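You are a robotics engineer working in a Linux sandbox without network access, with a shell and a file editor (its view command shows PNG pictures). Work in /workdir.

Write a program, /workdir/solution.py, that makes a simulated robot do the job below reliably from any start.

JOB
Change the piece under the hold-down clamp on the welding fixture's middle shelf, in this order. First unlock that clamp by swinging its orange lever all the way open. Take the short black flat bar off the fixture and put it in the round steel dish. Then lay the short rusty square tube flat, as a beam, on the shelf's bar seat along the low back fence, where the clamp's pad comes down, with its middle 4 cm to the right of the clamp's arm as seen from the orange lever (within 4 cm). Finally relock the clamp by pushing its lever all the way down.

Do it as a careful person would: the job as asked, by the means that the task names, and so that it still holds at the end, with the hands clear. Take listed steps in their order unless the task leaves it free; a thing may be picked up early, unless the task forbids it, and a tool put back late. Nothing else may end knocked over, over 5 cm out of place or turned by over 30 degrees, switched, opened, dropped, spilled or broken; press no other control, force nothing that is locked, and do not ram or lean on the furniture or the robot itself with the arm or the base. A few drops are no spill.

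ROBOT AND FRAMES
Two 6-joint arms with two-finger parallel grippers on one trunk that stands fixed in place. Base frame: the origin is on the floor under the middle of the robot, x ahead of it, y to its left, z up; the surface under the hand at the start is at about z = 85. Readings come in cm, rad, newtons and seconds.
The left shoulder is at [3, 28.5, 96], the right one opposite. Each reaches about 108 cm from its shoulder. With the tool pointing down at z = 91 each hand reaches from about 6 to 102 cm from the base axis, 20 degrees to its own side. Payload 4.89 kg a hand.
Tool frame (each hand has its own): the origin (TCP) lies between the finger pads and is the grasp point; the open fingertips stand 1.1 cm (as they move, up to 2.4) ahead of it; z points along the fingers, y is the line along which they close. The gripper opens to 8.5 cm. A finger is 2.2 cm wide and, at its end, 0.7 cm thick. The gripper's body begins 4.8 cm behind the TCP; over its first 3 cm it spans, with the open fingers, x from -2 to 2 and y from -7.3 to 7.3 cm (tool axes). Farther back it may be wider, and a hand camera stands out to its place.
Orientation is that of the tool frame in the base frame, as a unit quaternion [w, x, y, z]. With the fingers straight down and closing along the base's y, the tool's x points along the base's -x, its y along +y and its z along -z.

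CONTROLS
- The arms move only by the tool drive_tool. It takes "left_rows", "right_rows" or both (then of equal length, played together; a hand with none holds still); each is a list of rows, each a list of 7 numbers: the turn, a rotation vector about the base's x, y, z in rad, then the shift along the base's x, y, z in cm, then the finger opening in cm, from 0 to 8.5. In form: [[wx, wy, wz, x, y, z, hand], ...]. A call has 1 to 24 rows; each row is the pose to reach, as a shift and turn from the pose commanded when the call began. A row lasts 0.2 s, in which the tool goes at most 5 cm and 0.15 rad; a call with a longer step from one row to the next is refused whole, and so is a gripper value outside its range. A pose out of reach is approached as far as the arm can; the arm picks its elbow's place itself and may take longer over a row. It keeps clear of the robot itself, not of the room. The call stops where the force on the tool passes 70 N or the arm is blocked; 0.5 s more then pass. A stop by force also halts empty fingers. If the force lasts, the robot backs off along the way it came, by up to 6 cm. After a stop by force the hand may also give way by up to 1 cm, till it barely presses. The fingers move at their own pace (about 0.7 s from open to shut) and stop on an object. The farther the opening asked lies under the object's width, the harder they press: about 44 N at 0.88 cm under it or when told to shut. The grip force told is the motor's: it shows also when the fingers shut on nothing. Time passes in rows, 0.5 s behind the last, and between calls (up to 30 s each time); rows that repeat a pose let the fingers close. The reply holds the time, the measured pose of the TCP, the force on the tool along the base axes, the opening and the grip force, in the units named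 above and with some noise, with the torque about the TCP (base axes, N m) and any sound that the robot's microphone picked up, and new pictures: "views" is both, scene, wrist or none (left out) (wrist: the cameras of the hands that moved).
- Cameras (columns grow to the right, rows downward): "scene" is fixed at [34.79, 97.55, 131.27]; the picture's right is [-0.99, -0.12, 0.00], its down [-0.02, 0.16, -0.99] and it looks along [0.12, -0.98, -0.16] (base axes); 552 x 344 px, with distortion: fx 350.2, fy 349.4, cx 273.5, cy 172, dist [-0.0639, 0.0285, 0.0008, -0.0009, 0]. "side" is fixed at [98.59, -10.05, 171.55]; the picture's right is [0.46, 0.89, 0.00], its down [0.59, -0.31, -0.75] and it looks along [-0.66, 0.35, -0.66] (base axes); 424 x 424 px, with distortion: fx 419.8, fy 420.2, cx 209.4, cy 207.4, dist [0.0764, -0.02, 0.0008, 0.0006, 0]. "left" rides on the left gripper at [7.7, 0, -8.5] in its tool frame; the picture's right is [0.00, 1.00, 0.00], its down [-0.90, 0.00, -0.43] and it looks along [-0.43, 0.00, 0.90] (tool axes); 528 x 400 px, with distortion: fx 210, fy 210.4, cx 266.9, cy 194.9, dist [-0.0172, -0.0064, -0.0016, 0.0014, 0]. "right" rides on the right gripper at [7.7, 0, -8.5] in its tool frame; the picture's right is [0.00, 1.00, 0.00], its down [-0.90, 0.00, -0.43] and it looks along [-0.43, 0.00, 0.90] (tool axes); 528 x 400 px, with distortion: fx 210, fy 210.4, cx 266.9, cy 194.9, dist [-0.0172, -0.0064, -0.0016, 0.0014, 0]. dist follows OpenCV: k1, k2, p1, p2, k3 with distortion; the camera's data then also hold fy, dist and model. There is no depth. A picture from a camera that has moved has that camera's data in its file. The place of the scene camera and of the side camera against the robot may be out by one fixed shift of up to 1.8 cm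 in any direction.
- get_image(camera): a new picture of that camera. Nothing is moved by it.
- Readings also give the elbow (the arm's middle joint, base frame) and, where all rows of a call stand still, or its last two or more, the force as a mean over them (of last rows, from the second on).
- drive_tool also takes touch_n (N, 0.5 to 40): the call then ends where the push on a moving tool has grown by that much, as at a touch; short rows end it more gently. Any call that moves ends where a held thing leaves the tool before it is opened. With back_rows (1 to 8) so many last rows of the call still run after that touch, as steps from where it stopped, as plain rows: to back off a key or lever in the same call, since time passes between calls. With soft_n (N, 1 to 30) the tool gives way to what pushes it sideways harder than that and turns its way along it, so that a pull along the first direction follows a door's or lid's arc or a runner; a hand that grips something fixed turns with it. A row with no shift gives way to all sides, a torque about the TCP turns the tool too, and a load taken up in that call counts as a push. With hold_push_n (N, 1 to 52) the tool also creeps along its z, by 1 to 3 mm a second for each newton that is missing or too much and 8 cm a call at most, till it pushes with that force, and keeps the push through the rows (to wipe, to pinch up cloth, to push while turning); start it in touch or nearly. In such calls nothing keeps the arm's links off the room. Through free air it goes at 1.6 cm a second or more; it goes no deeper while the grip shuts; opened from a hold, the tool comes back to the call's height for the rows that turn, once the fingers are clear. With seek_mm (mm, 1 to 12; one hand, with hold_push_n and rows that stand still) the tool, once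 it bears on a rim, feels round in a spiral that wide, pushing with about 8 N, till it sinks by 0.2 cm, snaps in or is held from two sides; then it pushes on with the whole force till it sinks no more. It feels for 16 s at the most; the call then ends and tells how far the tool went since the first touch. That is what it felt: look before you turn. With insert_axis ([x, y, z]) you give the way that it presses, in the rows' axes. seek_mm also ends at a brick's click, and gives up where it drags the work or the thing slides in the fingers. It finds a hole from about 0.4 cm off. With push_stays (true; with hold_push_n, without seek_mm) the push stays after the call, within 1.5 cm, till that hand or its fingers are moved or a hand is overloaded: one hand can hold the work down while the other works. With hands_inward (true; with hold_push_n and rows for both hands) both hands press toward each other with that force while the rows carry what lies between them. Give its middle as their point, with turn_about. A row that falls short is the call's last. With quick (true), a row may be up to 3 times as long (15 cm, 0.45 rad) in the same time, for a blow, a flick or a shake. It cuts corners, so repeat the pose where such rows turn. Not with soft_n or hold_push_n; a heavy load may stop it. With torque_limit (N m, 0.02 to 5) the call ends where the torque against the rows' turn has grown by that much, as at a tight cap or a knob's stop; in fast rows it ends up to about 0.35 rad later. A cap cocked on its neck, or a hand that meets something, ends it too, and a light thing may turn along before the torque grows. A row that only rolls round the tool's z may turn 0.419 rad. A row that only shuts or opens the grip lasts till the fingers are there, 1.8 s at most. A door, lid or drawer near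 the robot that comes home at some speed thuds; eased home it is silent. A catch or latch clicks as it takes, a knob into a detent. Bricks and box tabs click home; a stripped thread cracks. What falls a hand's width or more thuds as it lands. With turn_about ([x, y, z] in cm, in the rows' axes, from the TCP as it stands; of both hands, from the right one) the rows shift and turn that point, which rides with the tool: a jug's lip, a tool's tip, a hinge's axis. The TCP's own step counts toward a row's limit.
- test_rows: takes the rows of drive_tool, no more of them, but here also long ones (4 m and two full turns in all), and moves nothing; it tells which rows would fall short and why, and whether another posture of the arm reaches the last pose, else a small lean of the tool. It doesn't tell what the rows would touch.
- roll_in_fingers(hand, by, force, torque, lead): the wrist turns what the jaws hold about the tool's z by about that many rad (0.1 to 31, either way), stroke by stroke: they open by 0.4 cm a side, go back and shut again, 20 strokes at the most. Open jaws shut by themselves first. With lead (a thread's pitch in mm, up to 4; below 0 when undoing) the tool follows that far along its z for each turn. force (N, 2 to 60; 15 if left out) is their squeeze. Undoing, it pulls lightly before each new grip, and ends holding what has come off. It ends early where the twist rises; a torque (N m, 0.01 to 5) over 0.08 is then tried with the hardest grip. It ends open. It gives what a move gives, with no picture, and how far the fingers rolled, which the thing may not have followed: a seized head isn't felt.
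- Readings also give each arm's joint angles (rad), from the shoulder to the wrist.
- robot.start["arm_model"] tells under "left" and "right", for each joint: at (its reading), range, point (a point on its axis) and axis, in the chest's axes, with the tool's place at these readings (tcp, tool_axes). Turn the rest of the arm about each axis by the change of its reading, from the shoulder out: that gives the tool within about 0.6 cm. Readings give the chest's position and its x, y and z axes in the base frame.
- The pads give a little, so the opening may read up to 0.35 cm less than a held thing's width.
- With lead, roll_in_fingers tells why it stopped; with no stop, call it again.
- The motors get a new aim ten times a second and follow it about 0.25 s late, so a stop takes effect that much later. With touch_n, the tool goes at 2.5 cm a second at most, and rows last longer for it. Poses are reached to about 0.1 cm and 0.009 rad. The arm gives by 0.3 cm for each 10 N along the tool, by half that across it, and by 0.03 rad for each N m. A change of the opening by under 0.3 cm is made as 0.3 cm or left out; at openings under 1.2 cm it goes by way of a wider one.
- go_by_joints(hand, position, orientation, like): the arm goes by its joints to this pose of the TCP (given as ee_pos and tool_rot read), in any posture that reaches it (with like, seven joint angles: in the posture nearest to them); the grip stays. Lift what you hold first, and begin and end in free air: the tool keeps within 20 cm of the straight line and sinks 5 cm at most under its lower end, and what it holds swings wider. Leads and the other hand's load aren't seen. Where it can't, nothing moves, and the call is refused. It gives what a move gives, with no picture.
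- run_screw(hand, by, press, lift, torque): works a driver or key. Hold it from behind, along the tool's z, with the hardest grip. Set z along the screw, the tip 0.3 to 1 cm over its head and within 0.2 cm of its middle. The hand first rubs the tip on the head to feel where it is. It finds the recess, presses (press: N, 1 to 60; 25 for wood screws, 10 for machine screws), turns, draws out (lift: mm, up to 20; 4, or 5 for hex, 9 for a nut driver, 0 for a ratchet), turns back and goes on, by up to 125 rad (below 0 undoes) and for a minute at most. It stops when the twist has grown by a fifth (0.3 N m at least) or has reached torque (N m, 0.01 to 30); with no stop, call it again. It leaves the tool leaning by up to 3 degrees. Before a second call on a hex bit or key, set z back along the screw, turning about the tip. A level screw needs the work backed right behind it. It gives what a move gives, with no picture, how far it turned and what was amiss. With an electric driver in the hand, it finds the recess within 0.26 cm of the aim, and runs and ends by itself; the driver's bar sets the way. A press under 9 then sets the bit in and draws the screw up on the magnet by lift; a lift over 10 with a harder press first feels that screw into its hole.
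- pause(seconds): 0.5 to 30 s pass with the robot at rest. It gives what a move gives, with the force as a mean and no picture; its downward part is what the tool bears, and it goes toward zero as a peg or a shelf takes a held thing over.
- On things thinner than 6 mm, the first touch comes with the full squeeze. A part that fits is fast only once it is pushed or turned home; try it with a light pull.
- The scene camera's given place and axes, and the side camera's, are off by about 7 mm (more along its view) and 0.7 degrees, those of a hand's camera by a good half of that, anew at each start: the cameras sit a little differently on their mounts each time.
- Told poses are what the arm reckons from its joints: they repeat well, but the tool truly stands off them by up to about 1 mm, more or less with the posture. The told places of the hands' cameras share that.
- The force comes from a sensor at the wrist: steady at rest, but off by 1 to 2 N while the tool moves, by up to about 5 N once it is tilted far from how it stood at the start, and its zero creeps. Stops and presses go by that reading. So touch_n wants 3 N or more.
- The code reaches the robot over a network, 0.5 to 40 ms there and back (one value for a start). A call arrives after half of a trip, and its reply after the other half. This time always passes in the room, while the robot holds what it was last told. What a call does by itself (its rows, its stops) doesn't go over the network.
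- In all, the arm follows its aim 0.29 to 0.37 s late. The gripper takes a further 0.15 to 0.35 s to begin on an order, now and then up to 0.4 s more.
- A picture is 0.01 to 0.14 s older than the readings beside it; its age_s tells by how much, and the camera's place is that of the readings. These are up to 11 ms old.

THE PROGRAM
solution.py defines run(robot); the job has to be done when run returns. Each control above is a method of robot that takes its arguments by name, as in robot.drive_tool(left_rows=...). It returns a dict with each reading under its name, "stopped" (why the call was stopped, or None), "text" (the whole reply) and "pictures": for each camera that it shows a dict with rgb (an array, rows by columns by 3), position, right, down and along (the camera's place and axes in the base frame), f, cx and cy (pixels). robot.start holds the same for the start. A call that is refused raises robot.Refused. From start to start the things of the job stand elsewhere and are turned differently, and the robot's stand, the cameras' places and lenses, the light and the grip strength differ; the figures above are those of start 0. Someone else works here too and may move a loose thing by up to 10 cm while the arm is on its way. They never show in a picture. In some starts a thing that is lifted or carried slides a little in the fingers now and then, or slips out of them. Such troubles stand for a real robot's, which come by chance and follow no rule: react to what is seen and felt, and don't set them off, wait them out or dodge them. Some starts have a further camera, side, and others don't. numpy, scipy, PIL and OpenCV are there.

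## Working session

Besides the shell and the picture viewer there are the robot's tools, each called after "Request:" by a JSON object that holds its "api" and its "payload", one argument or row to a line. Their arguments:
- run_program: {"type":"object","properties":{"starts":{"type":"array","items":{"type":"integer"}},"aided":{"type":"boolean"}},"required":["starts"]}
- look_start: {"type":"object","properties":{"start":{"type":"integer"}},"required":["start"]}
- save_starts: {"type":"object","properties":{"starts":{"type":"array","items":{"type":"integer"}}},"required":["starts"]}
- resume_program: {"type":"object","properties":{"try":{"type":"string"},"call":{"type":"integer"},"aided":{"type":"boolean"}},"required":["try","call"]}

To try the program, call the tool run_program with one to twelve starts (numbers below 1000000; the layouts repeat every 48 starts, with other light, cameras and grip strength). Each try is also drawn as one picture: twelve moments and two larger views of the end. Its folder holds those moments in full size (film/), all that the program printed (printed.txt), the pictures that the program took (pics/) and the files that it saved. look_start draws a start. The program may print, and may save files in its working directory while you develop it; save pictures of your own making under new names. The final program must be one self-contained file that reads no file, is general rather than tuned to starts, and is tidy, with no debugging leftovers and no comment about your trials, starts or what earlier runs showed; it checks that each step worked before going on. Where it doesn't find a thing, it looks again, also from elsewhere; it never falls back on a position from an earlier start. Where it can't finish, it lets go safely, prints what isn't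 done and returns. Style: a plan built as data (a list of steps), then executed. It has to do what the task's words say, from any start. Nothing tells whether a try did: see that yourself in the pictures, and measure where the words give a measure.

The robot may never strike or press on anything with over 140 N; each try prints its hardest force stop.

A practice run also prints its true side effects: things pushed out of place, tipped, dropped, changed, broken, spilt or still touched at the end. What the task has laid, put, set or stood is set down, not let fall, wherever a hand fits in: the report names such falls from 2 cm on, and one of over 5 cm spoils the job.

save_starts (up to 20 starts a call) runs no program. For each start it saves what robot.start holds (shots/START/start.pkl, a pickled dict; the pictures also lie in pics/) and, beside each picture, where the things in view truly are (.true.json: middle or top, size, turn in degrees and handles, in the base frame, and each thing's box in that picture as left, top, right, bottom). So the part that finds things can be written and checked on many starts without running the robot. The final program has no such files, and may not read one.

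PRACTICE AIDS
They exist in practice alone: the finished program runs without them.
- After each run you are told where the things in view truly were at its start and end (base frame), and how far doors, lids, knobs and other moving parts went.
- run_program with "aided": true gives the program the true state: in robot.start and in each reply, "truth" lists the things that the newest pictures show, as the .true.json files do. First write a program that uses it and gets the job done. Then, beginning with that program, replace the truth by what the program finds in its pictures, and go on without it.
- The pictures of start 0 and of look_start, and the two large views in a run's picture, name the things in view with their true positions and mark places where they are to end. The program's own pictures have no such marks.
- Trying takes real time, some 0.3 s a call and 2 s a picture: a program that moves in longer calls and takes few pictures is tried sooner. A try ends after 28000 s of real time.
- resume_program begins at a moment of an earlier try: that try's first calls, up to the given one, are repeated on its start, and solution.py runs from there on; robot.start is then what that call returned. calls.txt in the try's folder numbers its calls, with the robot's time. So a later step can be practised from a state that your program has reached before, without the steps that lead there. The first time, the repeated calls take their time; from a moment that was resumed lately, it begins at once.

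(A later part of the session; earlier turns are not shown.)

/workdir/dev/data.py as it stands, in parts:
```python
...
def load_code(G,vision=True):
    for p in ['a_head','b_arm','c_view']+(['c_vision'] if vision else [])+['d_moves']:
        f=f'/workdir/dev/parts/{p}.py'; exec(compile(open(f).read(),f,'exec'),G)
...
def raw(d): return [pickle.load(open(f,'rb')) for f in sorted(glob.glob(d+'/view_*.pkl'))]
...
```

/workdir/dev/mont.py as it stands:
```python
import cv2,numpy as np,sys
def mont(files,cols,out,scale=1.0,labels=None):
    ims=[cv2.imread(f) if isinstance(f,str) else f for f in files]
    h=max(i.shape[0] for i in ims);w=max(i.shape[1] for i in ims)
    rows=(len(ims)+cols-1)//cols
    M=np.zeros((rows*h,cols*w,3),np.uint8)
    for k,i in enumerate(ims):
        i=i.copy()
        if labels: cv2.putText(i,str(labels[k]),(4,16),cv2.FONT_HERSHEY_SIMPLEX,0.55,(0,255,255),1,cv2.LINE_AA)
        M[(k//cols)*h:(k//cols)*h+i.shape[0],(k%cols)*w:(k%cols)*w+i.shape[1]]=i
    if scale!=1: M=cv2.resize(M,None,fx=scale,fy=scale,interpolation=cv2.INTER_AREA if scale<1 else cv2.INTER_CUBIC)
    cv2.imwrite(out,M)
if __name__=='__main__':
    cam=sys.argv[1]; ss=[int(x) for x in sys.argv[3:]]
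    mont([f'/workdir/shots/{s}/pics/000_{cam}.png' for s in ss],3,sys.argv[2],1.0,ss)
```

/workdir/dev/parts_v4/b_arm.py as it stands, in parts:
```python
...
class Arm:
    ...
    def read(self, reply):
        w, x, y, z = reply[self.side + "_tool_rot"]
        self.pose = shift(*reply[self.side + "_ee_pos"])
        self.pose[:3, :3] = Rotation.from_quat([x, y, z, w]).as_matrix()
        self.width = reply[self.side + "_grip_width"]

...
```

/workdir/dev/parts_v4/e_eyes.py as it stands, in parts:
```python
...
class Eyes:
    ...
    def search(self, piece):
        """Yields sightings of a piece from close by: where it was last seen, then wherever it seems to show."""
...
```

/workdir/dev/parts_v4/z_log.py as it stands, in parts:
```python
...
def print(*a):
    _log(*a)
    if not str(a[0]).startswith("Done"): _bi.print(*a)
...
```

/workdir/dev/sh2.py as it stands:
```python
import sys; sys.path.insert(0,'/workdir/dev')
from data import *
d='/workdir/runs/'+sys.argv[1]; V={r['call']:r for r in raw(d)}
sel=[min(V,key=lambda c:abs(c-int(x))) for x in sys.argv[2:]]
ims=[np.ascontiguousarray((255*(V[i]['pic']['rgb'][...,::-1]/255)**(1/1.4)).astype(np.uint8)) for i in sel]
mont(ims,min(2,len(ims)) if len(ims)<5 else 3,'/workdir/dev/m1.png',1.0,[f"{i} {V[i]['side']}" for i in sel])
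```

View /workdir/runs/026_start2006/film.png

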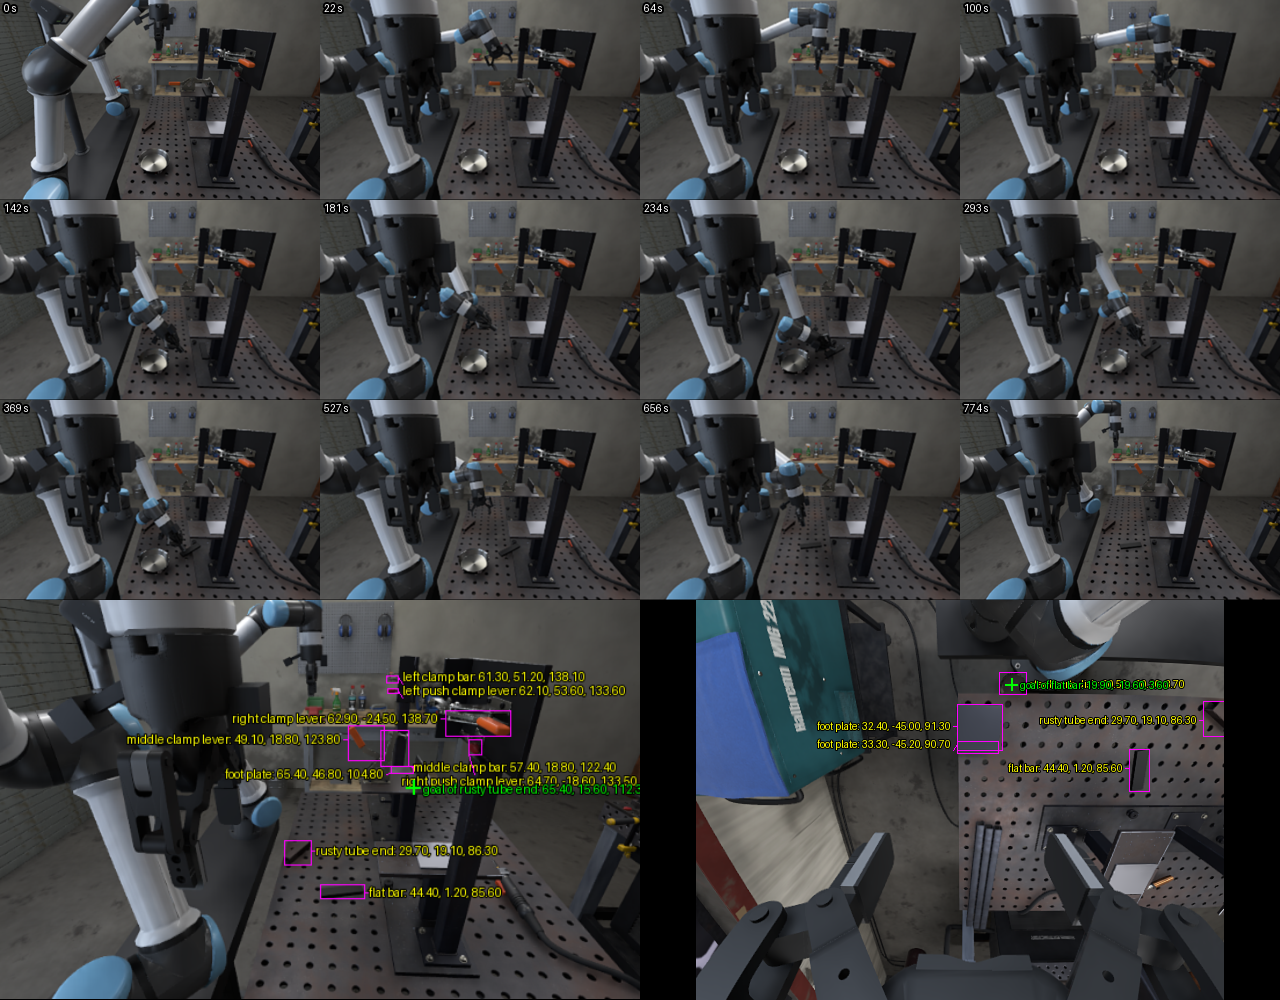

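```bash
cd /workdir && grep -v route runs/026_start2006/log.txt | cut -c1-200 | sed -n 135,290p
```

```text
    feel False [116] left at [ -0.28 -20.11 -28.64] err [ 0.05 -0.04  0.01] F [ 0.17 -0.67  0.61] w 0.0
      [117] stop: stopped in row 14 (left hand): touch [] F [0.9, -1.6, 1.6] at [ -0.26 -20.11 -29.99]
    feel True [117] left at [ -0.26 -20.11 -29.99] err [0. 0. 0.] F [ 0.9 -1.6  1.6] w 0.0
    feel False [119] left at [ -6.84 -15.57 -30.13] err [-0.03  0.02  0.01] F [ 0.18 -1.09  0.28] w 0.0
    feel False [120] left at [ -7.59 -13.13 -27.13] err [-0.11 -0.05  0.01] F [ 0.2  -1.34  0.24] w 0.0
    travel [121] left at [-14.57 -17.14 -16.85] err [0.05 0.1  0.01] F [ 0.6 -1.2  0.7] w 8.53 z [ 0.5  -0.   -0.86] clk 349.9
    look [122]
  V piece  flat bar (array([ -0.11, -21.58, -32.46]), 35) err [0.03 0.14 0.04 1.01] [0.57 0.34] true (array([ -0.06, -21.71, -32.5 ]), 34.0, 170)
    travel [123] left at [-12.25 -21.17 -19.65] err [-0.05 -0.07  0.04] F [ 0.6 -1.8  1.7] w 8.53 z [ 0.71  0.   -0.71] clk 355.3
    look [124]
  V piece  flat bar (array([ -0.15, -21.53, -32.47]), 35) err [0.02 0.2  0.03 1.04] [0.55 0.31] true (array([ -0.06, -21.71, -32.5 ]), 34.0, 170)
    DRAG flat bar [ -0.15 -21.53 -32.47] ('left', 'on', array([ -4.86, -23.79, -29.94]), 'by', array([-6.54,  4.52,  0.  ]), 'z', array([ 0.61, -0.35, -0.71]), 'x', array([-0.61,  0.35, -0.71]))
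    travel [125] left at [ -6.62 -22.76 -26.37] err [ 0.08 -0.03 -0.05] F [ 0.6 -1.1  1.4] w 0.0 z [ 0.61 -0.35 -0.71] clk 367.0
    feel False [126] left at [ -4.8  -23.76 -28.77] err [ 0.07  0.02 -0.03] F [ 1.12 -1.74  1.87] w 0.0
      [127] stop: stopped in row 15 (left hand): touch [] F [0.6, -2.0, 2.5] at [ -4.8  -23.8  -30.14]
    feel True [127] left at [ -4.8  -23.8  -30.14] err [0. 0. 0.] F [ 0.6 -2.   2.5] w 0.0
    feel False [129] left at [-11.33 -19.25 -30.27] err [0.01 0.05 0.02] F [ 0.87 -1.63  1.28] w 0.0
    feel False [130] left at [-13.24 -18.23 -26.63] err [-0.05  0.01  0.04] F [ 0.98 -1.67  1.32] w 0.0
    travel [131] left at [-14.83 -17.02 -16.91] err [ 0.08  0.   -0.01] F [ 0.2 -1.2  1.2] w 8.53 z [ 0.5  -0.   -0.86] clk 383.8
    look [132]
  V piece  flat bar (array([ -0.62, -21.42, -32.53]), 28) err [-0.01  0.11 -0.03 -1.62] [0.52 0.33] true (array([ -0.56, -21.51, -32.5 ]), 30.0, 171)
    travel [133] left at [-12.74 -20.9  -19.8 ] err [-0.02  0.04 -0.04] F [ 0.2 -1.3  1.6] w 8.53 z [ 0.71 -0.   -0.71] clk 389.2
    look [134]
  V piece  flat bar (array([ -0.66, -21.4 , -32.54]), 31) err [-0.04  0.14 -0.04  0.7 ] [0.52 0.31] true (array([ -0.56, -21.51, -32.5 ]), 30.0, 171)
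    LIFT flat bar [ -0.66 -21.4  -32.54] left grip [-5.    0.    2.18] z [ 0.45  0.   -0.89] spot [-18.73 -31.74 -31.5 ]
    travel [135] left at [ -6.73 -24.55 -22.55] err [-0.03  0.01  0.04] F [ 0.2 -1.5  1.4] w 5.44 z [ 0.53  0.23 -0.81] clk 396.0
    look [136]
  V piece  flat bar (array([ -0.51, -21.48, -32.52]), 29) err [ 0.06 -0.   -0.02 -1.02] [0.64 0.44] true (array([ -0.56, -21.51, -32.5 ]), 30.0, 171)
    feel False [138] left at [ -6.67 -24.45 -28.87] err [-0.03  0.03  0.02] F [ 0.6  -1.29  1.78] w 5.44
    feel False [139] left at [ -5.2  -23.85 -31.06] err [-0.01  0.04  0.03] F [ 0.16 -1.51  1.64] w 5.44
    fingers 0.0 [141] left at [ -5.21 -23.85 -31.05] err [-0.02  0.04  0.04] F [-0.17 -1.53  1.84] w 3.2 ff 21.7
      [143] stop: stopped in row 7 (left hand): the held thing left the tool [] F [0.2, -1.5, 1.0] at [ -5.19 -23.96 -28.36]
    feel True [143] left at [ -5.19 -23.96 -28.36] err [0. 0. 0.] F [ 0.2 -1.5  1. ] w 0.0
The flat bar slipped out of the left hand.
    feel False [145] left at [ -7.86 -25.05 -24.31] err [ 0.02  0.01 -0.01] F [ 0.47 -1.25  1.13] w 0.0
Trying to put the flat bar in the dish: the flat bar has to be taken again.
    travel [146] left at [-27.5    4.26  -3.71] err [-0.   -0.02  0.  ] F [ 1.  -1.5  0.8] w 8.53 z [ 0.26  0.   -0.97] clk 418.8
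    look [147]
    travel [148] left at [-20.26 -13.98  -2.02] err [-0.04  0.02  0.01] F [-0.4  0.1  0. ] w 8.53 z [ 0. -0. -1.] clk 421.9
    look [149]
    travel [150] left at [-19.27 -34.25  -2.03] err [ 0.01  0.03 -0.  ] F [0.2 0.2 0.4] w 8.53 z [-0. -0. -1.] clk 424.9
    look [151]
    travel [152] left at [ -8.76 -21.73 -16.95] err [ 0.02 -0.03  0.01] F [ 0.3 -1.   1.2] w 8.53 z [ 0.5   0.   -0.87] clk 442.1
    look [153]
  V piece  flat bar (array([ -0.53, -21.5 , -32.52]), 30) err [ 0.13  0.17 -0.02  0.44] [0.54 0.4 ] true (array([ -0.56, -21.71, -32.5 ]), 30.0, 171)
    travel [154] left at [-12.64 -21.04 -19.74] err [-0.02 -0.02  0.01] F [ 0.5 -2.1  1.6] w 8.53 z [ 0.71 -0.   -0.71] clk 447.6
    look [155]
  V piece  flat bar (array([ -0.59, -21.47, -32.53]), 31) err [ 0.1   0.22 -0.03  1.17] [0.52 0.38] true (array([ -0.56, -21.71, -32.5 ]), 30.0, 171)
    travel [156] left at [-12.27   3.65 -18.81] err [-0.   -0.02 -0.01] F [ 0.8 -2.1  1.6] w 8.53 z [ 0.71 -0.01 -0.7 ] clk 453.8
    look [157]
  V piece BAD flat bar (array([  4.39,  15.74, -32.3 ]), 117) err [23.06 29.92  0.2  87.23] [0.24 0.23] true (array([ -0.56, -21.71, -32.5 ]), 30.0, 171)
    travel [158] left at [-12.39   4.21 -18.91] err [0.02 0.05 0.03] F [ 1.1 -2.   1.6] w 8.53 z [ 0.71  0.   -0.71] clk 458.7
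    look [159]
  V piece BAD flat bar (array([ -1.32,   3.41, -32.5 ]), 90) err [11.93 22.12  0.   59.67] [0.3  0.29] true (array([ -0.56, -21.71, -32.5 ]), 30.0, 171)
    travel [161] left at [ -8.26 -10.25  12.21] err [-0.   -0.01 -0.07] F [ 0.4 -1.3  1.4] w 8.53 z [ 0.47  0.34 -0.82] clk 467.0
    look [162]
    travel [163] left at [-4.42 -7.42  7.72] err [-0.05 -0.05  0.01] F [ 0.3 -1.5  1.5] w 8.53 z [ 0.47  0.34 -0.81] clk 471.8
    look [164]
    travel [166] left at [ -8.82 -21.57 -16.94] err [-0.    0.06  0.03] F [ 0.6 -1.4  1.4] w 8.53 z [ 0.5   0.   -0.87] clk 485.7
    look [167]
  V piece  flat bar (array([ -0.55, -21.42, -32.53]), 31) err [ 0.15  0.25 -0.03  0.84] [0.54 0.37] true (array([ -0.56, -21.71, -32.5 ]), 30.0, 171)
    travel [168] left at [-12.57 -21.   -19.71] err [ 0.08 -0.06  0.04] F [ 1.3 -2.2  2. ] w 8.53 z [ 0.71 -0.   -0.71] clk 491.0
    look [169]
  V piece  flat bar (array([ -0.65, -21.51, -32.54]), 31) err [ 0.02  0.22 -0.04  1.03] [0.54 0.34] true (array([ -0.56, -21.71, -32.5 ]), 30.0, 171)
    travel [170] left at [-14.79 -13.   -16.71] err [-0.04 -0.   -0.02] F [ 1.1 -1.7  1.6] w 8.53 z [ 0.7  -0.01 -0.71] clk 496.9
    look [171]
    travel [172] left at [-14.74  12.05 -16.71] err [ 0.02  0.05 -0.02] F [ 0.4 -1.7  1.5] w 8.53 z [ 0.71  0.   -0.7 ] clk 500.1
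    look [173]
    travel [174] left at [ -8.94 -21.38 -17.03] err [-0.02  0.04 -0.05] F [ 0.8 -0.7  0.9] w 8.53 z [ 0.5  -0.   -0.86] clk 513.1
    look [175]
  V piece  flat bar (array([ -0.51, -21.54, -32.52]), 29) err [ 0.13  0.12 -0.02 -0.6 ] [0.53 0.33] true (array([ -0.56, -21.71, -32.5 ]), 30.0, 171)
    travel [176] left at [-12.54 -21.11 -19.71] err [ 0.06 -0.05  0.04] F [ 0.9 -1.8  2. ] w 8.53 z [ 0.7  -0.   -0.71] clk 518.3
    look [177]
  V piece  flat bar (array([ -0.56, -21.46, -32.53]), 31) err [ 0.13  0.22 -0.03  1.02] [0.53 0.3 ] true (array([ -0.56, -21.71, -32.5 ]), 30.0, 171)
    travel [182] left at [ 1.58 14.61 -8.25] err [-0.03  0.   -0.05] F [-0.3  0.2  0.1] w 8.53 z [ 0.01  0.   -1.  ] clk 538.8
    look [183]
  V piece BAD flat bar (array([ 11.59,  22.17, -31.3 ]), 41) err [32.52 31.87  1.2  11.26] [0.35 0.28] true (array([ -0.56, -21.71, -32.5 ]), 30.0, 171)
    travel [185] left at [ -6.05  15.87 -16.74] err [-0.05  0.03  0.09] F [ 0.4 -1.   1.2] w 8.53 z [ 0.5  -0.   -0.87] clk 544.7
    look [186]
  V piece BAD flat bar (array([  9.25,  23.35, -32.3 ]), 79) err [31.09 34.07  0.2  49.16] [0.31 0.29] true (array([ -0.56, -21.71, -32.5 ]), 30.0, 171)
    travel [188] left at [-12.26  -4.26 -18.87] err [ 0.07 -0.04 -0.04] F [ 0.5 -1.7  1.6] w 8.53 z [ 0.71 -0.01 -0.7 ] clk 551.9
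    look [189]
  V piece BAD flat bar (array([ 11.47, -15.53, -32.3 ]), 114) err [13.5  -0.69  0.2  83.84] [0.21 0.21] true (array([ -0.56, -21.71, -32.5 ]), 30.0, 171)
    travel [190] left at [-12.47  -3.72 -18.99] err [-0.    0.01 -0.02] F [ 0.4 -1.4  1.6] w 8.53 z [ 0.71 -0.   -0.71] clk 557.0
    look [191]
  V piece BAD flat bar (array([ -1.52,   0.29, -32.5 ]), 85) err [10.2  19.51  0.   54.74] [0.26 0.26] true (array([ -0.56, -21.71, -32.5 ]), 30.0, 171)
    LIFT flat bar [ -0.65 -21.51 -32.54] left grip [-5.    0.    2.18] z [ 0.45  0.   -0.89] spot [-18.73 -31.74 -31.5 ]
    travel [192] left at [ -6.74 -24.67 -22.55] err [-0.07  0.03  0.03] F [ 0.7 -1.2  1.1] w 5.44 z [ 0.53  0.23 -0.82] clk 564.6
    look [193]
  V piece  flat bar (array([ -0.53, -21.6 , -32.52]), 30) err [ 0.08  0.08 -0.02 -0.28] [0.66 0.46] true (array([ -0.56, -21.71, -32.5 ]), 30.0, 171)
    feel False [195] left at [ -6.61 -24.65 -28.9 ] err [ 0.01  0.02 -0.01] F [ 0.18 -1.11  1.7 ] w 5.44
    feel False [196] left at [ -5.2  -24.07 -31.03] err [-0.01 -0.    0.06] F [ 0.02 -1.51  1.58] w 5.44
    fingers 0.0 [198] left at [ -5.21 -24.08 -31.03] err [-0.02 -0.01  0.06] F [ 0.05 -1.03  1.5 ] w 3.2 ff 22.1
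    feel False [200] left at [ -5.2  -24.06 -28.34] err [-0.01  0.01  0.05] F [ 0.09 -0.76 -1.77] w 3.2
    feel False [201] left at [ -5.2  -24.03 -22.05] err [-0.01  0.04  0.04] F [ 0.28 -1.19 -1.94] w 3.2
    travel [204] left at [-21.19 -27.43 -20.34] err [ 0.04 -0.02 -0.02] F [ 1.6  0.1 -2.8] w 3.2 z [ 0.23 -0.4  -0.89] clk 590.9
    look [205]
  V held BAD flat bar moved [-0.17  0.    0.59] 4.6 err [-4.15 -0.06 -1.86] [0.3  0.21]
  V dish  [-26.43 -36.34 -34.1 ] err [ 0.11 -0.09] [0.61 0.61 0.42]
Trying to put the flat bar in the dish: the dish is not where it was.
      [208] stop:  ['heard: thud, thud'] F [0.1, -0.5, -3.1] at [-26.41 -30.71 -20.36]
    travel [208] left at [-26.41 -30.71 -20.36] err [ 0.01  0.02 -0.04] F [ 0.1 -0.5 -3.1] w 3.2 z [-0.01 -0.52 -0.85] clk 597.0
    look [209]
  V held BAD flat bar moved [-0.02  0.   -0.07] 0.8 err [-4.16 -0.02 -1.93] [0.27 0.23]
  V dish BAD None err None [0.33 0.3  0.36]
Trying to put the flat bar in the dish: the dish is not where it was.
    travel [211] left at [-27.58   4.23  -3.68] err [-0.08 -0.05  0.03] F [ 0.3 -0.5 -2.8] w 3.2 z [ 0.27  0.   -0.96] clk 604.4
    look [212]
    travel [213] left at [-20.23 -13.98  -2.01] err [-0.01  0.02  0.02] F [-0.7  0.3 -3.3] w 3.2 z [ 0. -0. -1.] clk 608.1
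    look [214]
    travel [215] left at [-19.28 -34.27  -2.07] err [-0.    0.01 -0.04] F [ 0.   0.2 -3.4] w 3.2 z [-0.  0. -1.] clk 611.6
    look [216]
  V dish BAD None err None [0.37 0.35 0.34]
Trying to put the flat bar in the dish: the dish is nowhere to be seen.
    travel [219] left at [-27.47   4.28  -3.71] err [0.03 0.   0.  ] F [ 0.4 -0.7 -2.8] w 3.2 z [ 0.25  0.   -0.97] clk 622.9
    look [220]
    travel [221] left at [-20.19 -13.97  -2.02] err [0.03 0.03 0.01] F [-0.9  0.2 -3.4] w 3.2 z [ 0.01 -0.   -1.  ] clk 626.6
    look [222]
      [223] stop: stopped in row 7 (left hand): the held thing left the tool ['heard: thud'] F [-0.7, 0.4, 0.2] at [-19.76 -24.77  -1.98]
Trying to put the flat bar in the dish: the left arm was held up: stopped in row 7 (left hand): the held thing left the tool; the commanded pose is now the measured one.
The flat bar slipped out of the left hand.
    travel [225] left at [-27.5    4.34  -3.74] err [-0.    0.06 -0.03] F [-0.2 -1.1  0.7] w 8.53 z [ 0.25 -0.   -0.97] clk 634.0
    look [226]
    travel [227] left at [-20.25 -14.03  -1.97] err [-0.03 -0.03  0.06] F [-0.3  0.6 -0.2] w 8.53 z [ 0.  0. -1.] clk 637.1
    look [228]
    travel [229] left at [-19.26 -34.3   -2.07] err [ 0.02 -0.02 -0.04] F [-0.2  0.1  0.3] w 8.53 z [-0.    0.01 -1.  ] clk 640.0
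    look [230]
    travel [231] left at [-14.51 -17.65 -16.34] err [0.06 0.07 0.  ] F [ 0.  -0.7  0.6] w 8.53 z [ 0.26  0.   -0.97] clk 655.5
    look [232]
  V piece  flat bar (array([-10.47, -17.63, -33.5 ]), 12) err [-0.02 -0.1   0.    0.19] [0.66 0.4 ] true (array([-10.47, -17.72, -33.5 ]), -168.0, 0)
    travel [233] left at [-18.89 -17.22 -18.  ] err [-0.04 -0.07  0.03] F [ 0.2 -1.3  0.9] w 8.53 z [ 0.5  -0.01 -0.87] clk 660.6
    look [234]
  V piece  flat bar (array([-10.48, -17.65, -33.5 ]), 12) err [-0.   -0.07  0.    0.21] [0.6  0.36] true (array([-10.47, -17.72, -33.5 ]), -168.0, 0)
    travel [235] left at [-27.58   4.31  -3.71] err [-0.08  0.03  0.  ] F [ 0.2 -0.8  0.2] w 8.53 z [ 0.26  0.   -0.97] clk 668.2
    look [236]
    travel [237] left at [-20.19 -14.04  -2.08] err [ 0.03 -0.04 -0.05] F [-0.2  0.   0.1] w 8.53 z [ 0. -0. -1.] clk 671.3
    look [238]
    travel [239] left at [-19.23 -34.29  -2.02] err [ 0.05 -0.01  0.01] F [-0.3  0.6  0.3] w 8.53 z [-0.  0. -1.] clk 674.2
    look [240]
  V dish BAD None err None [0.35 0.33 0.34]
Trying to put the flat bar in the dish: the dish is nowhere to be seen.
    travel [241] left at [-14.4  -17.64 -16.35] err [-0.02  0.01 -0.01] F [ 0.2 -0.8  0.5] w 8.53 z [ 0.25 -0.   -0.97] clk 680.3
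    look [242]
  V piece  flat bar (array([-10.49, -17.62, -33.5 ]), 12) err [ 0.   -0.11  0.    0.08] [0.65 0.39] true (array([-10.47, -17.72, -33.5 ]), -168.0, 0)
    travel [243] left at [-27.52   4.29  -3.73] err [-0.02  0.01 -0.02] F [ 0.6 -0.9  0.5] w 8.53 z [ 0.26 -0.01 -0.97] clk 685.6
    look [244]
    travel [245] left at [-20.21 -13.98  -2.03] err [ 0.01  0.02 -0.  ] F [0.1 0.1 0.1] w 8.53 z [ 0.  0. -1.] clk 688.7
    look [246]
    travel [247] left at [-19.29 -34.25  -1.98] err [-0.01  0.03  0.05] F [-0.2  0.3  0.3] w 8.53 z [-0. -0. -1.] clk 691.6
    look [248]
  V dish BAD None err None [0.35 0.35 0.33]
Trying to put the flat bar in the dish: the dish is nowhere to be seen.
    travel [249] left at [-14.32 -17.64 -16.32] err [ 0.07 -0.03  0.02] F [ 0.  -0.9  0.3] w 8.53 z [ 0.26  0.   -0.97] clk 697.6
    look [250]
  V piece  flat bar (array([-10.5 , -17.61, -33.5 ]), 12) err [ 0.01 -0.12  0.    0.14] [0.67 0.42] true (array([-10.47, -17.72, -33.5 ]), -168.0, 0)
    travel [251] left at [-27.59   4.23  -3.73] err [-0.09 -0.05 -0.02] F [ 0.3 -0.6  0.2] w 8.53 z [ 0.26 -0.01 -0.97] clk 702.7
```

```bash
cd /workdir && export OMP_NUM_THREADS=1 OPENBLAS_NUM_THREADS=1 && python dev/sh2.py runs/026_start2006 193 205 209 212 && sed -n '198,210p' runs/026_start2006/calls.txt | cut -c1-250; grep -n "route" runs/026_start2006/log.txt | sed -n '60,75p'; cat dev/parts/z_log.py
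```

```text
# ================= DEV LOGGING
import pickle as _pk, time as _tm
np.set_printoptions(precision=2, suppress=True, linewidth=200)
import builtins as _bi
def _log(*a):
    with open("log.txt", "a") as f: _bi.print(*a, file=f)
def print(*a):
    _log(*a)
    if not str(a[0]).startswith("Done"): _bi.print(*a)
_T = {}; _VIEWS = []; _ROOM = []; _N = [0]
_NAMES = {"flat bar": "flat bar", "square tube": "rusty tube end"}
class _Spy:
    def __init__(s, robot): s._r = robot; s.last = {}
    def __getattr__(s, k):
        v = getattr(s._r, k)
        if k not in ("drive_tool", "get_image", "pause"): return v
        def f(**kw):
            r = v(**kw); _N[0] += 1; s.reply = r
            if k == "get_image":
                s.last = {t["name"]: t for t in r.get("truth", [])}; _T.update(s.last)
            else:
                side = "left" if "left_rows" in kw else "right"; s.clock = r["clock"]
                snd = [l for l in r["text"].splitlines() if "sound" in l.lower() or "heard" in l.lower()]
                if r["stopped"] or snd: _log(f"      [{_N[0]}] stop:", (r["stopped"] or "").split(";")[0].replace("the force on the tool changed by as much as was asked", "touch"), snd, "F", r[side + "_ft_force"], "at", _loc(shift(*r[side + "_ee_pos"])))
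            return r
        return f
def _loc(p): return _ROOM[0].local(p)[:3, 3] if _ROOM[0].clamp is not None else p[:3, 3]
def _wrap(cls, name, after):
    old = getattr(cls, name)
    def new(self, *a, **k):
        r = old(self, *a, **k); after(self, r, *a, **k); return r
    setattr(cls, name, new)
_wrap(Arm, "read", lambda s, r, reply: setattr(s, "force", np.array(reply.get(s.side + "_mean force", reply[s.side + "_ft_force"]), float)))
def _st(a): return f"[{_N[0]}] {a.side} at {_loc(a.pose)} err {a.pose[:3,3]-a.aim[:3,3]} F {a.force} w {a.width}"
_wrap(Arm, "feel_along", lambda a, r, *x, **k: _log("    feel", r, _st(a)))
_wrap(Arm, "set_fingers", lambda a, r, o: _log("    fingers", round(o, 2), _st(a), "ff", a.robot.reply[a.side + "_finger_force"]))
_wrap(Room, "travel", lambda s, r, a, t: _log("    travel", _st(a), "z", a.pose[:3, 2], "clk", a.robot.clock))
def _look(a, v):
    v.truth = dict(a.robot.last); v.call = _N[0]
    _VIEWS.append(dict(call=_N[0], side=a.side, pic={k: x for k, x in a.robot.reply["pictures"][a.side].items()}, tool=v.tool, opening=a.width,
                       load=None if a.load is None else tuple(a.load), truth=v.truth, known=dict(_T), lever=_ROOM[0].lever))
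    _pk.dump(_VIEWS[-1], open(f"view_{_N[0]:03d}.pkl", "wb"))
    _log(f"    look [{_N[0]}]")
_wrap(Arm, "look", _look)
def _mv(s, r, piece, *a, **k):
    if r: _log("   PLAN", piece.name, r.arm.side, "grip", r.hold.grip[:3, 3], "z", r.hold.grip[:3, 2], "spot", _loc(r.spot))
_wrap(Planner, "best_relay", _mv)
def _pu(s, r, piece, d):
    _log("    PUSH", piece.name, _loc(piece.pose), round(d, 2), r and (r.arm.side, "z", r.way[0][:3, 2], "x", r.way[0][:3, 0]))
_wrap(Planner, "best_push", _pu)
_wrap(Planner, "best_drag", lambda s, r, piece: _log("    DRAG", piece.name, _loc(piece.pose), r and (r.arm.side, "on", _loc(r.way[1]), "by", (r.way[2] - r.way[1])[:3, 3], "z", r.way[0][:3, 2], "x", r.way[0][:3, 0])))
def _ro(s, r, a, t):
    if r is not None and len(r) > 2: _log("    route", np.round(np.array(r)[:, :3] - (s.clamp[:3, 3] if s.clamp is not None else 0)).astype(int).tolist())
_wrap(Room, "route", _ro)
for _n in ("lift",):
    def _mk(n, old):
        def new(self, piece, move):
            _log("   ", n.upper(), piece.name, _loc(piece.pose), move.arm.side, "grip", move.hold.grip[:3, 3], "z", move.hold.grip[:3, 2], "spot", _loc(move.spot))
            return old(self, piece, move)
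        return new
    setattr(Cell, _n, _mk(_n, getattr(Cell, _n)))
_wrap(Cell, "__init__", lambda s, r, robot: _ROOM.append(s.room))
_run = run
def run(robot):
    spy = _Spy(robot); t = _tm.process_time()
    _run(spy)
    print("clock", spy.clock, "calls", _N[0], "cpu", round(_tm.process_time() - t, 1))Traceback (most recent call last):
  File "/workdir/dev/sh2.py", line 4, in <module>
    sel=[min(V,key=lambda c:abs(c-int(x))) for x in sys.argv[2:]]
         ~~~^^^^^^^^^^^^^^^^^^^^^^^^^^^^^^
ValueError: min() iterable argument is empty
```

View /workdir/dev/m1.png

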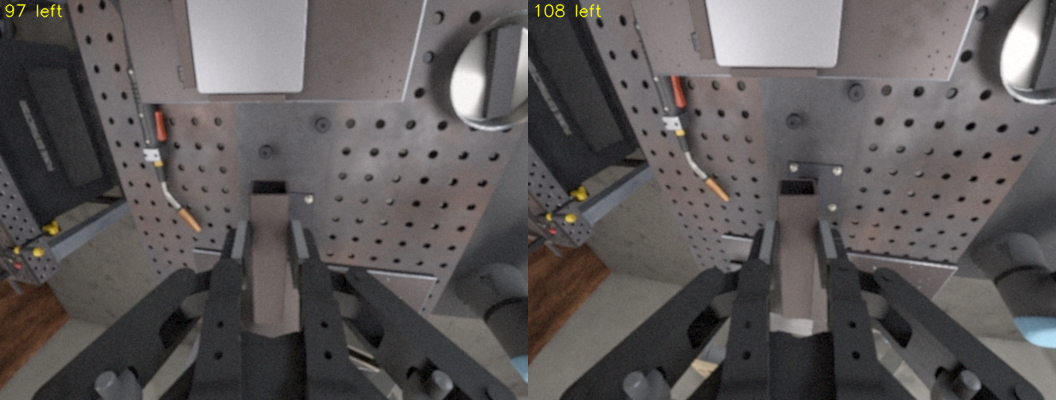

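```bash
cd /workdir && export OMP_NUM_THREADS=1 OPENBLAS_NUM_THREADS=1 && cat dev/sh2.py; python dev/sh2.py 026_start2006 193 205 209 212 && sed -n '198,210p' runs/026_start2006/calls.txt | cut -c1-250; grep -n -B3 -A6 "travel \[204\]" runs/026_start2006/log.txt | cut -c1-220
```

```text
import sys; sys.path.insert(0,'/workdir/dev')
from data import *
d='/workdir/runs/'+sys.argv[1]; V={r['call']:r for r in raw(d)}
sel=[min(V,key=lambda c:abs(c-int(x))) for x in sys.argv[2:]]
ims=[np.ascontiguousarray((255*(V[i]['pic']['rgb'][...,::-1]/255)**(1/1.4)).astype(np.uint8)) for i in sel]
mont(ims,min(2,len(ims)) if len(ims)<5 else 3,'/workdir/dev/m1.png',1.0,[f"{i} {V[i]['side']}" for i in sel])
198 575.8 s drive_tool
199 577.0 s drive_tool
200 579.2 s drive_tool
201 582.9 s drive_tool
202 584.1 s drive_tool
203 587.5 s drive_tool
204 590.9 s drive_tool
205 590.9 s get_image
206 593.1 s drive_tool
207 594.4 s drive_tool
208 597.0 s drive_tool
209 597.0 s get_image
210 599.3 s drive_tool
239-    fingers 0.0 [198] left at [ -5.21 -24.08 -31.03] err [-0.02 -0.01  0.06] F [ 0.05 -1.03  1.5 ] w 3.2 ff 22.1
240-    feel False [200] left at [ -5.2  -24.06 -28.34] err [-0.01  0.01  0.05] F [ 0.09 -0.76 -1.77] w 3.2
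241-    feel False [201] left at [ -5.2  -24.03 -22.05] err [-0.01  0.04  0.04] F [ 0.28 -1.19 -1.94] w 3.2
242:    travel [204] left at [-21.19 -27.43 -20.34] err [ 0.04 -0.02 -0.02] F [ 1.6  0.1 -2.8] w 3.2 z [ 0.23 -0.4  -0.89] clk 590.9
243-    look [205]
244-  V held BAD flat bar moved [-0.17  0.    0.59] 4.6 err [-4.15 -0.06 -1.86] [0.3  0.21]
245-  V dish  [-26.43 -36.34 -34.1 ] err [ 0.11 -0.09] [0.61 0.61 0.42]
246-Trying to put the flat bar in the dish: the dish is not where it was.
247-      [208] stop:  ['heard: thud, thud'] F [0.1, -0.5, -3.1] at [-26.41 -30.71 -20.36]
248-    travel [208] left at [-26.41 -30.71 -20.36] err [ 0.01  0.02 -0.04] F [ 0.1 -0.5 -3.1] w 3.2 z [-0.01 -0.52 -0.85] clk 597.0
```

View /workdir/dev/m1.png

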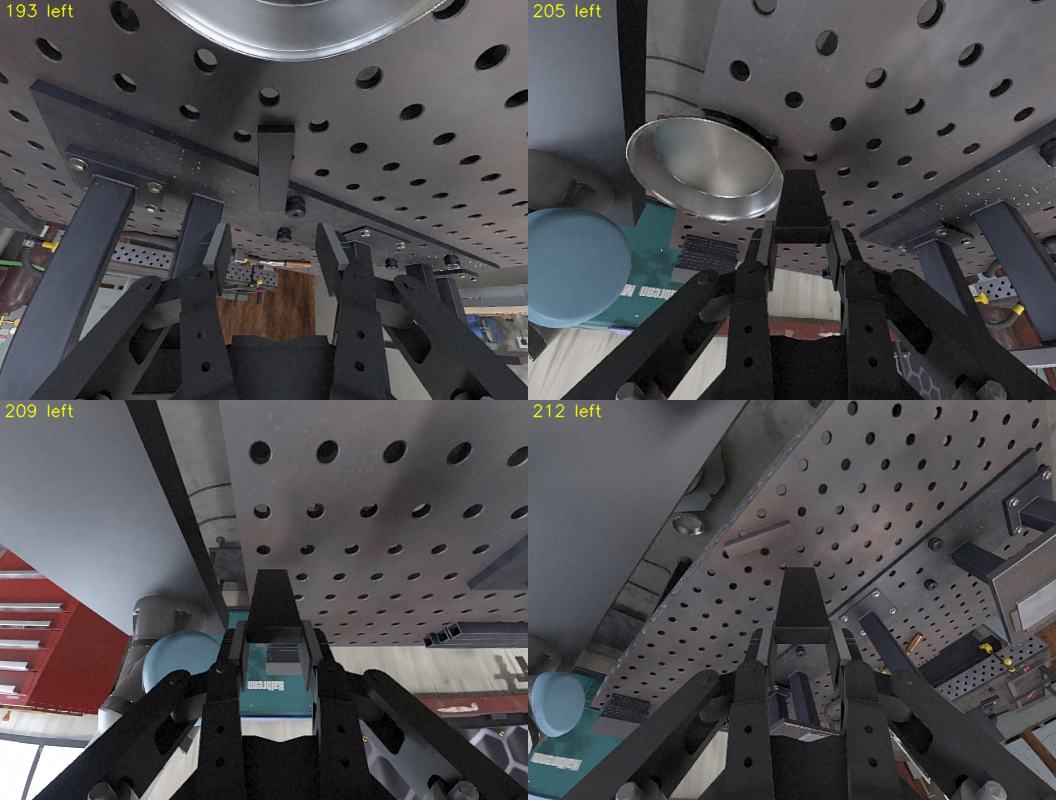

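```bash
cd /workdir/dev && export OMP_NUM_THREADS=1 OPENBLAS_NUM_THREADS=1 && python - <<'EOF'
from data import *
G={}; load_code(G)
V={r['call']:r for r in raw('/workdir/runs/026_start2006')}
np.set_printoptions(precision=2,suppress=True)
for c in (193,205,209,212,214):
    r=V[c]; print(c, 'tool',r['tool'][:3,3],'z',r['tool'][:3,2],'x',r['tool'][:3,0])
    for n in ('flat bar','steel parts dish'):
        t=r['truth'].get(n); print('   ',t)
    if r['load']:
        L=r['load'][2]; t=r['truth'].get('flat bar')
        print('    believed in tool',L[:3,3],L[:3,0], 'true in tool',t and G['relative'](r['tool'],G['shift'](*t['centre']))[:3,3])
EOF
grep -n "" ../runs/026_start2006/log.txt | sed -n '236,250p' | cut -c1-200
```

```text
193 tool [48.11 -5.75 96.55] z [ 0.53  0.23 -0.82] x [-0.68 -0.45 -0.57]
    {'name': 'flat bar', 'centre': [54.3, -2.8, 86.6], 'size': [12.0, 3.2, 1.2], 'yaw': 30.0, 'tilt': 171, 'foot_top_z': [85.0, 88.1]}
    {'name': 'steel parts dish', 'centre': [36.2, -12.8, 87.1], 'size': [15.0, 14.6, 4.2], 'yaw': 22.0, 'tilt': 0, 'foot_top_z': [85.0, 89.2]}
205 tool [33.66 -8.49 98.76] z [ 0.23 -0.4  -0.89] x [-0.45  0.77 -0.46]
    {'name': 'flat bar', 'centre': [35.0, -10.7, 92.6], 'size': [12.0, 3.2, 1.2], 'yaw': -59.0, 'tilt': 121, 'foot_top_z': [87.1, 98.0]}
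    {'name': 'steel parts dish', 'centre': [28.3, -17.3, 87.1], 'size': [15.0, 14.6, 4.2], 'yaw': 31.0, 'tilt': 0, 'foot_top_z': [85.0, 89.2]}
    believed in tool [-3.47  0.    4.21] [-0.89  0.    0.45] true in tool [0.51 0.06 6.66]
209 tool [ 28.43 -11.76  98.74] z [-0.01 -0.52 -0.85] x [ 0.    0.85 -0.52]
    {'name': 'flat bar', 'centre': [28.4, -14.8, 92.8], 'size': [12.0, 3.2, 1.2], 'yaw': -90.0, 'tilt': 125, 'foot_top_z': [87.5, 98.0]}
    {'name': 'steel parts dish', 'centre': [20.3, -19.9, 4.2], 'size': [15.0, 14.6, 4.2], 'yaw': 21.0, 'tilt': 34, 'foot_top_z': [-3.1, 11.5]}
    believed in tool [-3.63  0.    4.8 ] [-0.85 -0.    0.52] true in tool [0.5  0.02 6.65]
212 tool [ 27.32  23.18 115.42] z [ 0.27  0.   -0.96] x [-0.68  0.71 -0.19]
    {'name': 'flat bar', 'centre': [28.7, 23.6, 108.8], 'size': [12.0, 3.2, 1.2], 'yaw': -4.0, 'tilt': 103, 'foot_top_z': [102.7, 115.0]}
    {'name': 'steel parts dish', 'centre': [20.3, -19.9, 4.2], 'size': [15.0, 14.6, 4.2], 'yaw': 21.0, 'tilt': 33, 'foot_top_z': [-3.1, 11.5]}
    believed in tool [-3.66  0.    4.72] [-0.86 -0.    0.51] true in tool [ 0.6  -0.02  6.75]
214 tool [ 34.64   4.96 117.09] z [ 0. -0. -1.] x [-1.  0. -0.]
    {'name': 'flat bar', 'centre': [34.0, 5.0, 110.4], 'size': [12.0, 3.2, 1.2], 'yaw': 5.0, 'tilt': 92, 'foot_top_z': [104.4, 116.4]}
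    {'name': 'steel parts dish', 'centre': [20.3, -19.9, 4.2], 'size': [15.0, 14.6, 4.2], 'yaw': 21.0, 'tilt': 33, 'foot_top_z': [-3.1, 11.5]}
    believed in tool [-3.66  0.    4.72] [-0.86 -0.    0.51] true in tool [0.65 0.06 6.69]
236:  V piece  flat bar (array([ -0.53, -21.6 , -32.52]), 30) err [ 0.08  0.08 -0.02 -0.28] [0.66 0.46] true (array([ -0.56, -21.71, -32.5 ]), 30.0, 171)
237:    feel False [195] left at [ -6.61 -24.65 -28.9 ] err [ 0.01  0.02 -0.01] F [ 0.18 -1.11  1.7 ] w 5.44
238:    feel False [196] left at [ -5.2  -24.07 -31.03] err [-0.01 -0.    0.06] F [ 0.02 -1.51  1.58] w 5.44
239:    fingers 0.0 [198] left at [ -5.21 -24.08 -31.03] err [-0.02 -0.01  0.06] F [ 0.05 -1.03  1.5 ] w 3.2 ff 22.1
240:    feel False [200] left at [ -5.2  -24.06 -28.34] err [-0.01  0.01  0.05] F [ 0.09 -0.76 -1.77] w 3.2
241:    feel False [201] left at [ -5.2  -24.03 -22.05] err [-0.01  0.04  0.04] F [ 0.28 -1.19 -1.94] w 3.2
242:    travel [204] left at [-21.19 -27.43 -20.34] err [ 0.04 -0.02 -0.02] F [ 1.6  0.1 -2.8] w 3.2 z [ 0.23 -0.4  -0.89] clk 590.9
243:    look [205]
244:  V held BAD flat bar moved [-0.17  0.    0.59] 4.6 err [-4.15 -0.06 -1.86] [0.3  0.21]
245:  V dish  [-26.43 -36.34 -34.1 ] err [ 0.11 -0.09] [0.61 0.61 0.42]
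246:Trying to put the flat bar in the dish: the dish is not where it was.
247:      [208] stop:  ['heard: thud, thud'] F [0.1, -0.5, -3.1] at [-26.41 -30.71 -20.36]
248:    travel [208] left at [-26.41 -30.71 -20.36] err [ 0.01  0.02 -0.04] F [ 0.1 -0.5 -3.1] w 3.2 z [-0.01 -0.52 -0.85] clk 597.0
249:    look [209]
250:  V held BAD flat bar moved [-0.02  0.   -0.07] 0.8 err [-4.16 -0.02 -1.93] [0.27 0.23]
```

```bash
cd /workdir && cat > dev/lifts.py <<'EOF'
import glob,re,sys,numpy as np
rows=[]
for f in sorted(glob.glob('/workdir/runs/*/log.txt')):
    L=open(f).read().splitlines(); d=f.split('/')[-2]
    idx=[i for i,l in enumerate(L) if l.strip().startswith('LIFT')]+[len(L)]
    for a,b in zip(idx,idx[1:]):
        m=re.search(r'LIFT (\w+ \w+) \[(.*?)\] (\w+) grip \[(.*?)\] z \[(.*?)\]',L[a])
        if not m: continue
        g=np.array(m[4].split(),float); z=np.array(m[5].split(),float); seg=L[a+1:b]
        ff=None; out='ok'; held=''
        for k,l in enumerate(seg):
            if ff is None:
                if 'Trying' in l: break
                n=re.search(r'fingers 0.0 .* w ([\d.]+) ff ([\d.]+)',l)
                if n: ff=float(n[2]); w=float(n[1]); k0=k
                continue
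            if 'squarely' in l: out='miss'; break
            if 'left the tool' in l or 'slipped out' in l: out=f'SLIP+{k-k0}'; break
            if 'V held' in l and not held: held=re.sub(r'.*moved','',l)
            if re.search(r'fingers [1-9]',l): break
        if ff and out!='miss':
            lean=np.degrees(np.arcsin(z[0]*-np.sign(g[0] or -1)))
            rows.append((m[1],round(w,1),abs(g[0]),round(lean),ff,out,d,held))
for r in sorted(rows):
    if len(sys.argv)<2 or sys.argv[1] in r[0]: print(*r)
EOF
python dev/lifts.py bar | cut -c1-150
```

```text
flat bar 0.0 3.5 0 30.7 ok 025_start2004 
flat bar 0.0 5.0 0 13.7 ok 022_start8 
flat bar 1.2 0.0 0 36.9 SLIP+3 012_start13 
flat bar 1.2 4.5 20 26.4 ok 022_start40  [0.06 0.   0.1 ] 0.5 err [0.02 0.01 0.01] [0.78 0.67]
flat bar 1.2 4.5 23 25.6 ok 026_start2008  [-0.28  0.    0.2 ] 0.9 err [-0.34  0.02  0.25] [0.72 0.55]
flat bar 1.2 4.5 23 28.3 ok 022_start3  [-0.11  0.    0.19] 1.4 err [-0.11 -0.06  0.12] [0.61 0.39]
flat bar 1.2 4.5 23 28.8 ok 012_start3 
flat bar 1.2 4.5 23 36.2 ok 011_start13 
flat bar 1.2 4.5 23 36.9 ok 012_start13 
flat bar 1.2 5.0 23 36.8 ok 022_start13  [ 0.17 -0.    0.3 ] 3.9 err [-0.18 -0.02 -0.09] [0.46 0.37]
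flat bar 1.2 5.0 23 37.2 ok 014_start13 
flat bar 1.2 5.0 27 20.5 ok 014_start18 
flat bar 1.2 5.0 27 23.3 ok 014_start5 
flat bar 1.2 5.0 27 26.8 ok 018_start6  [-0.12 -0.    0.04] 0.0 err [-0.09 -0.13  0.04] [0.7  0.59]
flat bar 1.2 5.0 27 28.8 ok 014_start3 
flat bar 1.2 5.0 32 20.9 ok 022_start18  [-0.01 -0.    0.12] 0.9 err [-0.06 -0.03 -0.06] [0.48 0.42]
flat bar 1.2 5.0 32 27.1 ok 021_start40  [-0.01 -0.    0.02] 0.2 err [-0.09  0.05 -0.  ] [0.52 0.45]
flat bar 3.2 0.0 0 21.6 ok 011_start32 
flat bar 3.2 0.0 0 28.5 ok 012_start3 
flat bar 3.2 1.5 0 32.1 SLIP+1 024_start1001 
flat bar 3.2 3.0 0 21.7 ok 020_start16  [0.02 0.   0.45] 4.9 err [-0.04 -0.02  0.22] [0.74 0.38]
flat bar 3.2 3.0 0 38.3 ok 025_start2004  [-0.05  0.   -0.01] 0.3 err [-0.14 -0.    0.03] [0.71 0.67]
flat bar 3.2 3.5 0 21.5 SLIP+2 026_start2006 
flat bar 3.2 3.5 0 21.7 SLIP+6 020_start16 
flat bar 3.2 3.5 0 22.0 ok 025_start2002  [-0.3   0.    0.06] 1.0 err [-0.09  0.   -0.25] [0.59 0.26]
flat bar 3.2 3.5 0 22.1 ok 011_start32 
flat bar 3.2 3.5 0 22.1 ok 026_start2002  [-0.1   0.    0.05] 0.9 err [-0.01  0.09 -0.01] [0.62 0.46]
flat bar 3.2 3.5 0 22.7 ok 022_start8  [0.09 0.   0.52] 8.4 err [ 0.18 -0.02  0.44] [0.66 0.59]
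flat bar 3.2 3.5 0 23.1 ok 018_start21  [-0.05  0.   -0.13] 2.1 err [-0.19  0.08 -0.15] [0.6  0.57]
flat bar 3.2 3.5 0 24.0 ok 017_start1  [0.06 0.   0.34] 7.9 err [-0.14  0.04 -0.08] [0.67 0.38]
flat bar 3.2 3.5 0 26.0 ok 026_start2005  [0.01 0.   0.2 ] 3.0 err [-0.15  0.12 -0.13] [0.68 0.34]
flat bar 3.2 3.5 0 27.0 ok 012_start11 
flat bar 3.2 3.5 0 31.0 ok 026_start2009  [-0.12  0.    0.68] 9.1 err [-0.22  0.05  0.05] [0.56 0.2 ]
flat bar 3.2 3.5 0 32.0 ok 025_start1001  [-0.14  0.    0.54] 6.7 err [-0.13  0.01  0.1 ] [0.46 0.23]
flat bar 3.2 3.5 0 34.5 ok 018_start2  [-0.01  0.    0.05] 0.7 err [-0.16  0.05 -0.01] [0.69 0.64]
flat bar 3.2 3.5 0 36.7 ok 011_start47 
flat bar 3.2 3.5 0 36.7 ok 012_start47 
flat bar 3.2 3.5 0 37.0 ok 025_start2001  [-0.02  0.    0.02] 0.1 err [0.06 0.04 0.02] [0.75 0.64]
flat bar 3.2 3.5 0 37.2 ok 018_start12  [-0.09  0.    0.02] 0.2 err [-0.13 -0.02  0.06] [0.86 0.68]
flat bar 3.2 3.5 0 38.2 ok 018_start9  [0.03 0.   0.43] 5.1 err [-0.07  0.1   0.41] [0.72 0.67]
flat bar 3.2 3.5 0 39.2 SLIP+5 020_start38 
flat bar 3.2 3.5 0 39.5 ok 025_start2003  [-0.05  0.   -0.01] 0.1 err [-0.03  0.19  0.02] [0.71 0.69]
flat bar 3.2 3.5 0 41.8 SLIP+1 012_start29 
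flat bar 3.2 4.0 0 27.6 ok 025_start7  [-0.06  0.    0.05] 0.8 err [-0.    0.02 -0.01] [0.55 0.4 ]
flat bar 3.2 4.0 0 27.8 SLIP+6 019_start7 
flat bar 3.2 4.0 27 33.0 ok 020_start31  [-0.66  0.   -0.52] 8.7 err [-0.01 -0.06  0.24] [0.72 0.33]
flat bar 3.2 4.5 0 28.0 ok 019_start7  [ 0.08  0.   -1.02] 9.8 err [ 0.06  0.01 -0.98] [0.37 0.22]
flat bar 3.2 5.0 0 21.9 ok 026_start2007  [-0.18  0.    0.22] 0.6 err [-0.28 -0.06  0.16] [0.73 0.42]
flat bar 3.2 5.0 0 33.1 SLIP+5 020_start31 
flat bar 3.2 5.0 0 41.4 ok 012_start29 
flat bar 3.2 5.0 0 42.3 ok 022_start29  [-0.16  0.   -0.02] 0.2 err [-0.21  0.06  0.03] [0.7 0.6]
flat bar 3.2 5.0 0 43.4 SLIP+6 020_start42 
flat bar 3.2 5.0 27 21.7 SLIP+1 026_start2006 
flat bar 3.2 5.0 27 22.1 SLIP+26 026_start2006  [-0.17  0.    0.59] 4.6 err [-4.15 -0.06 -1.86] [0.3  0.21]
```

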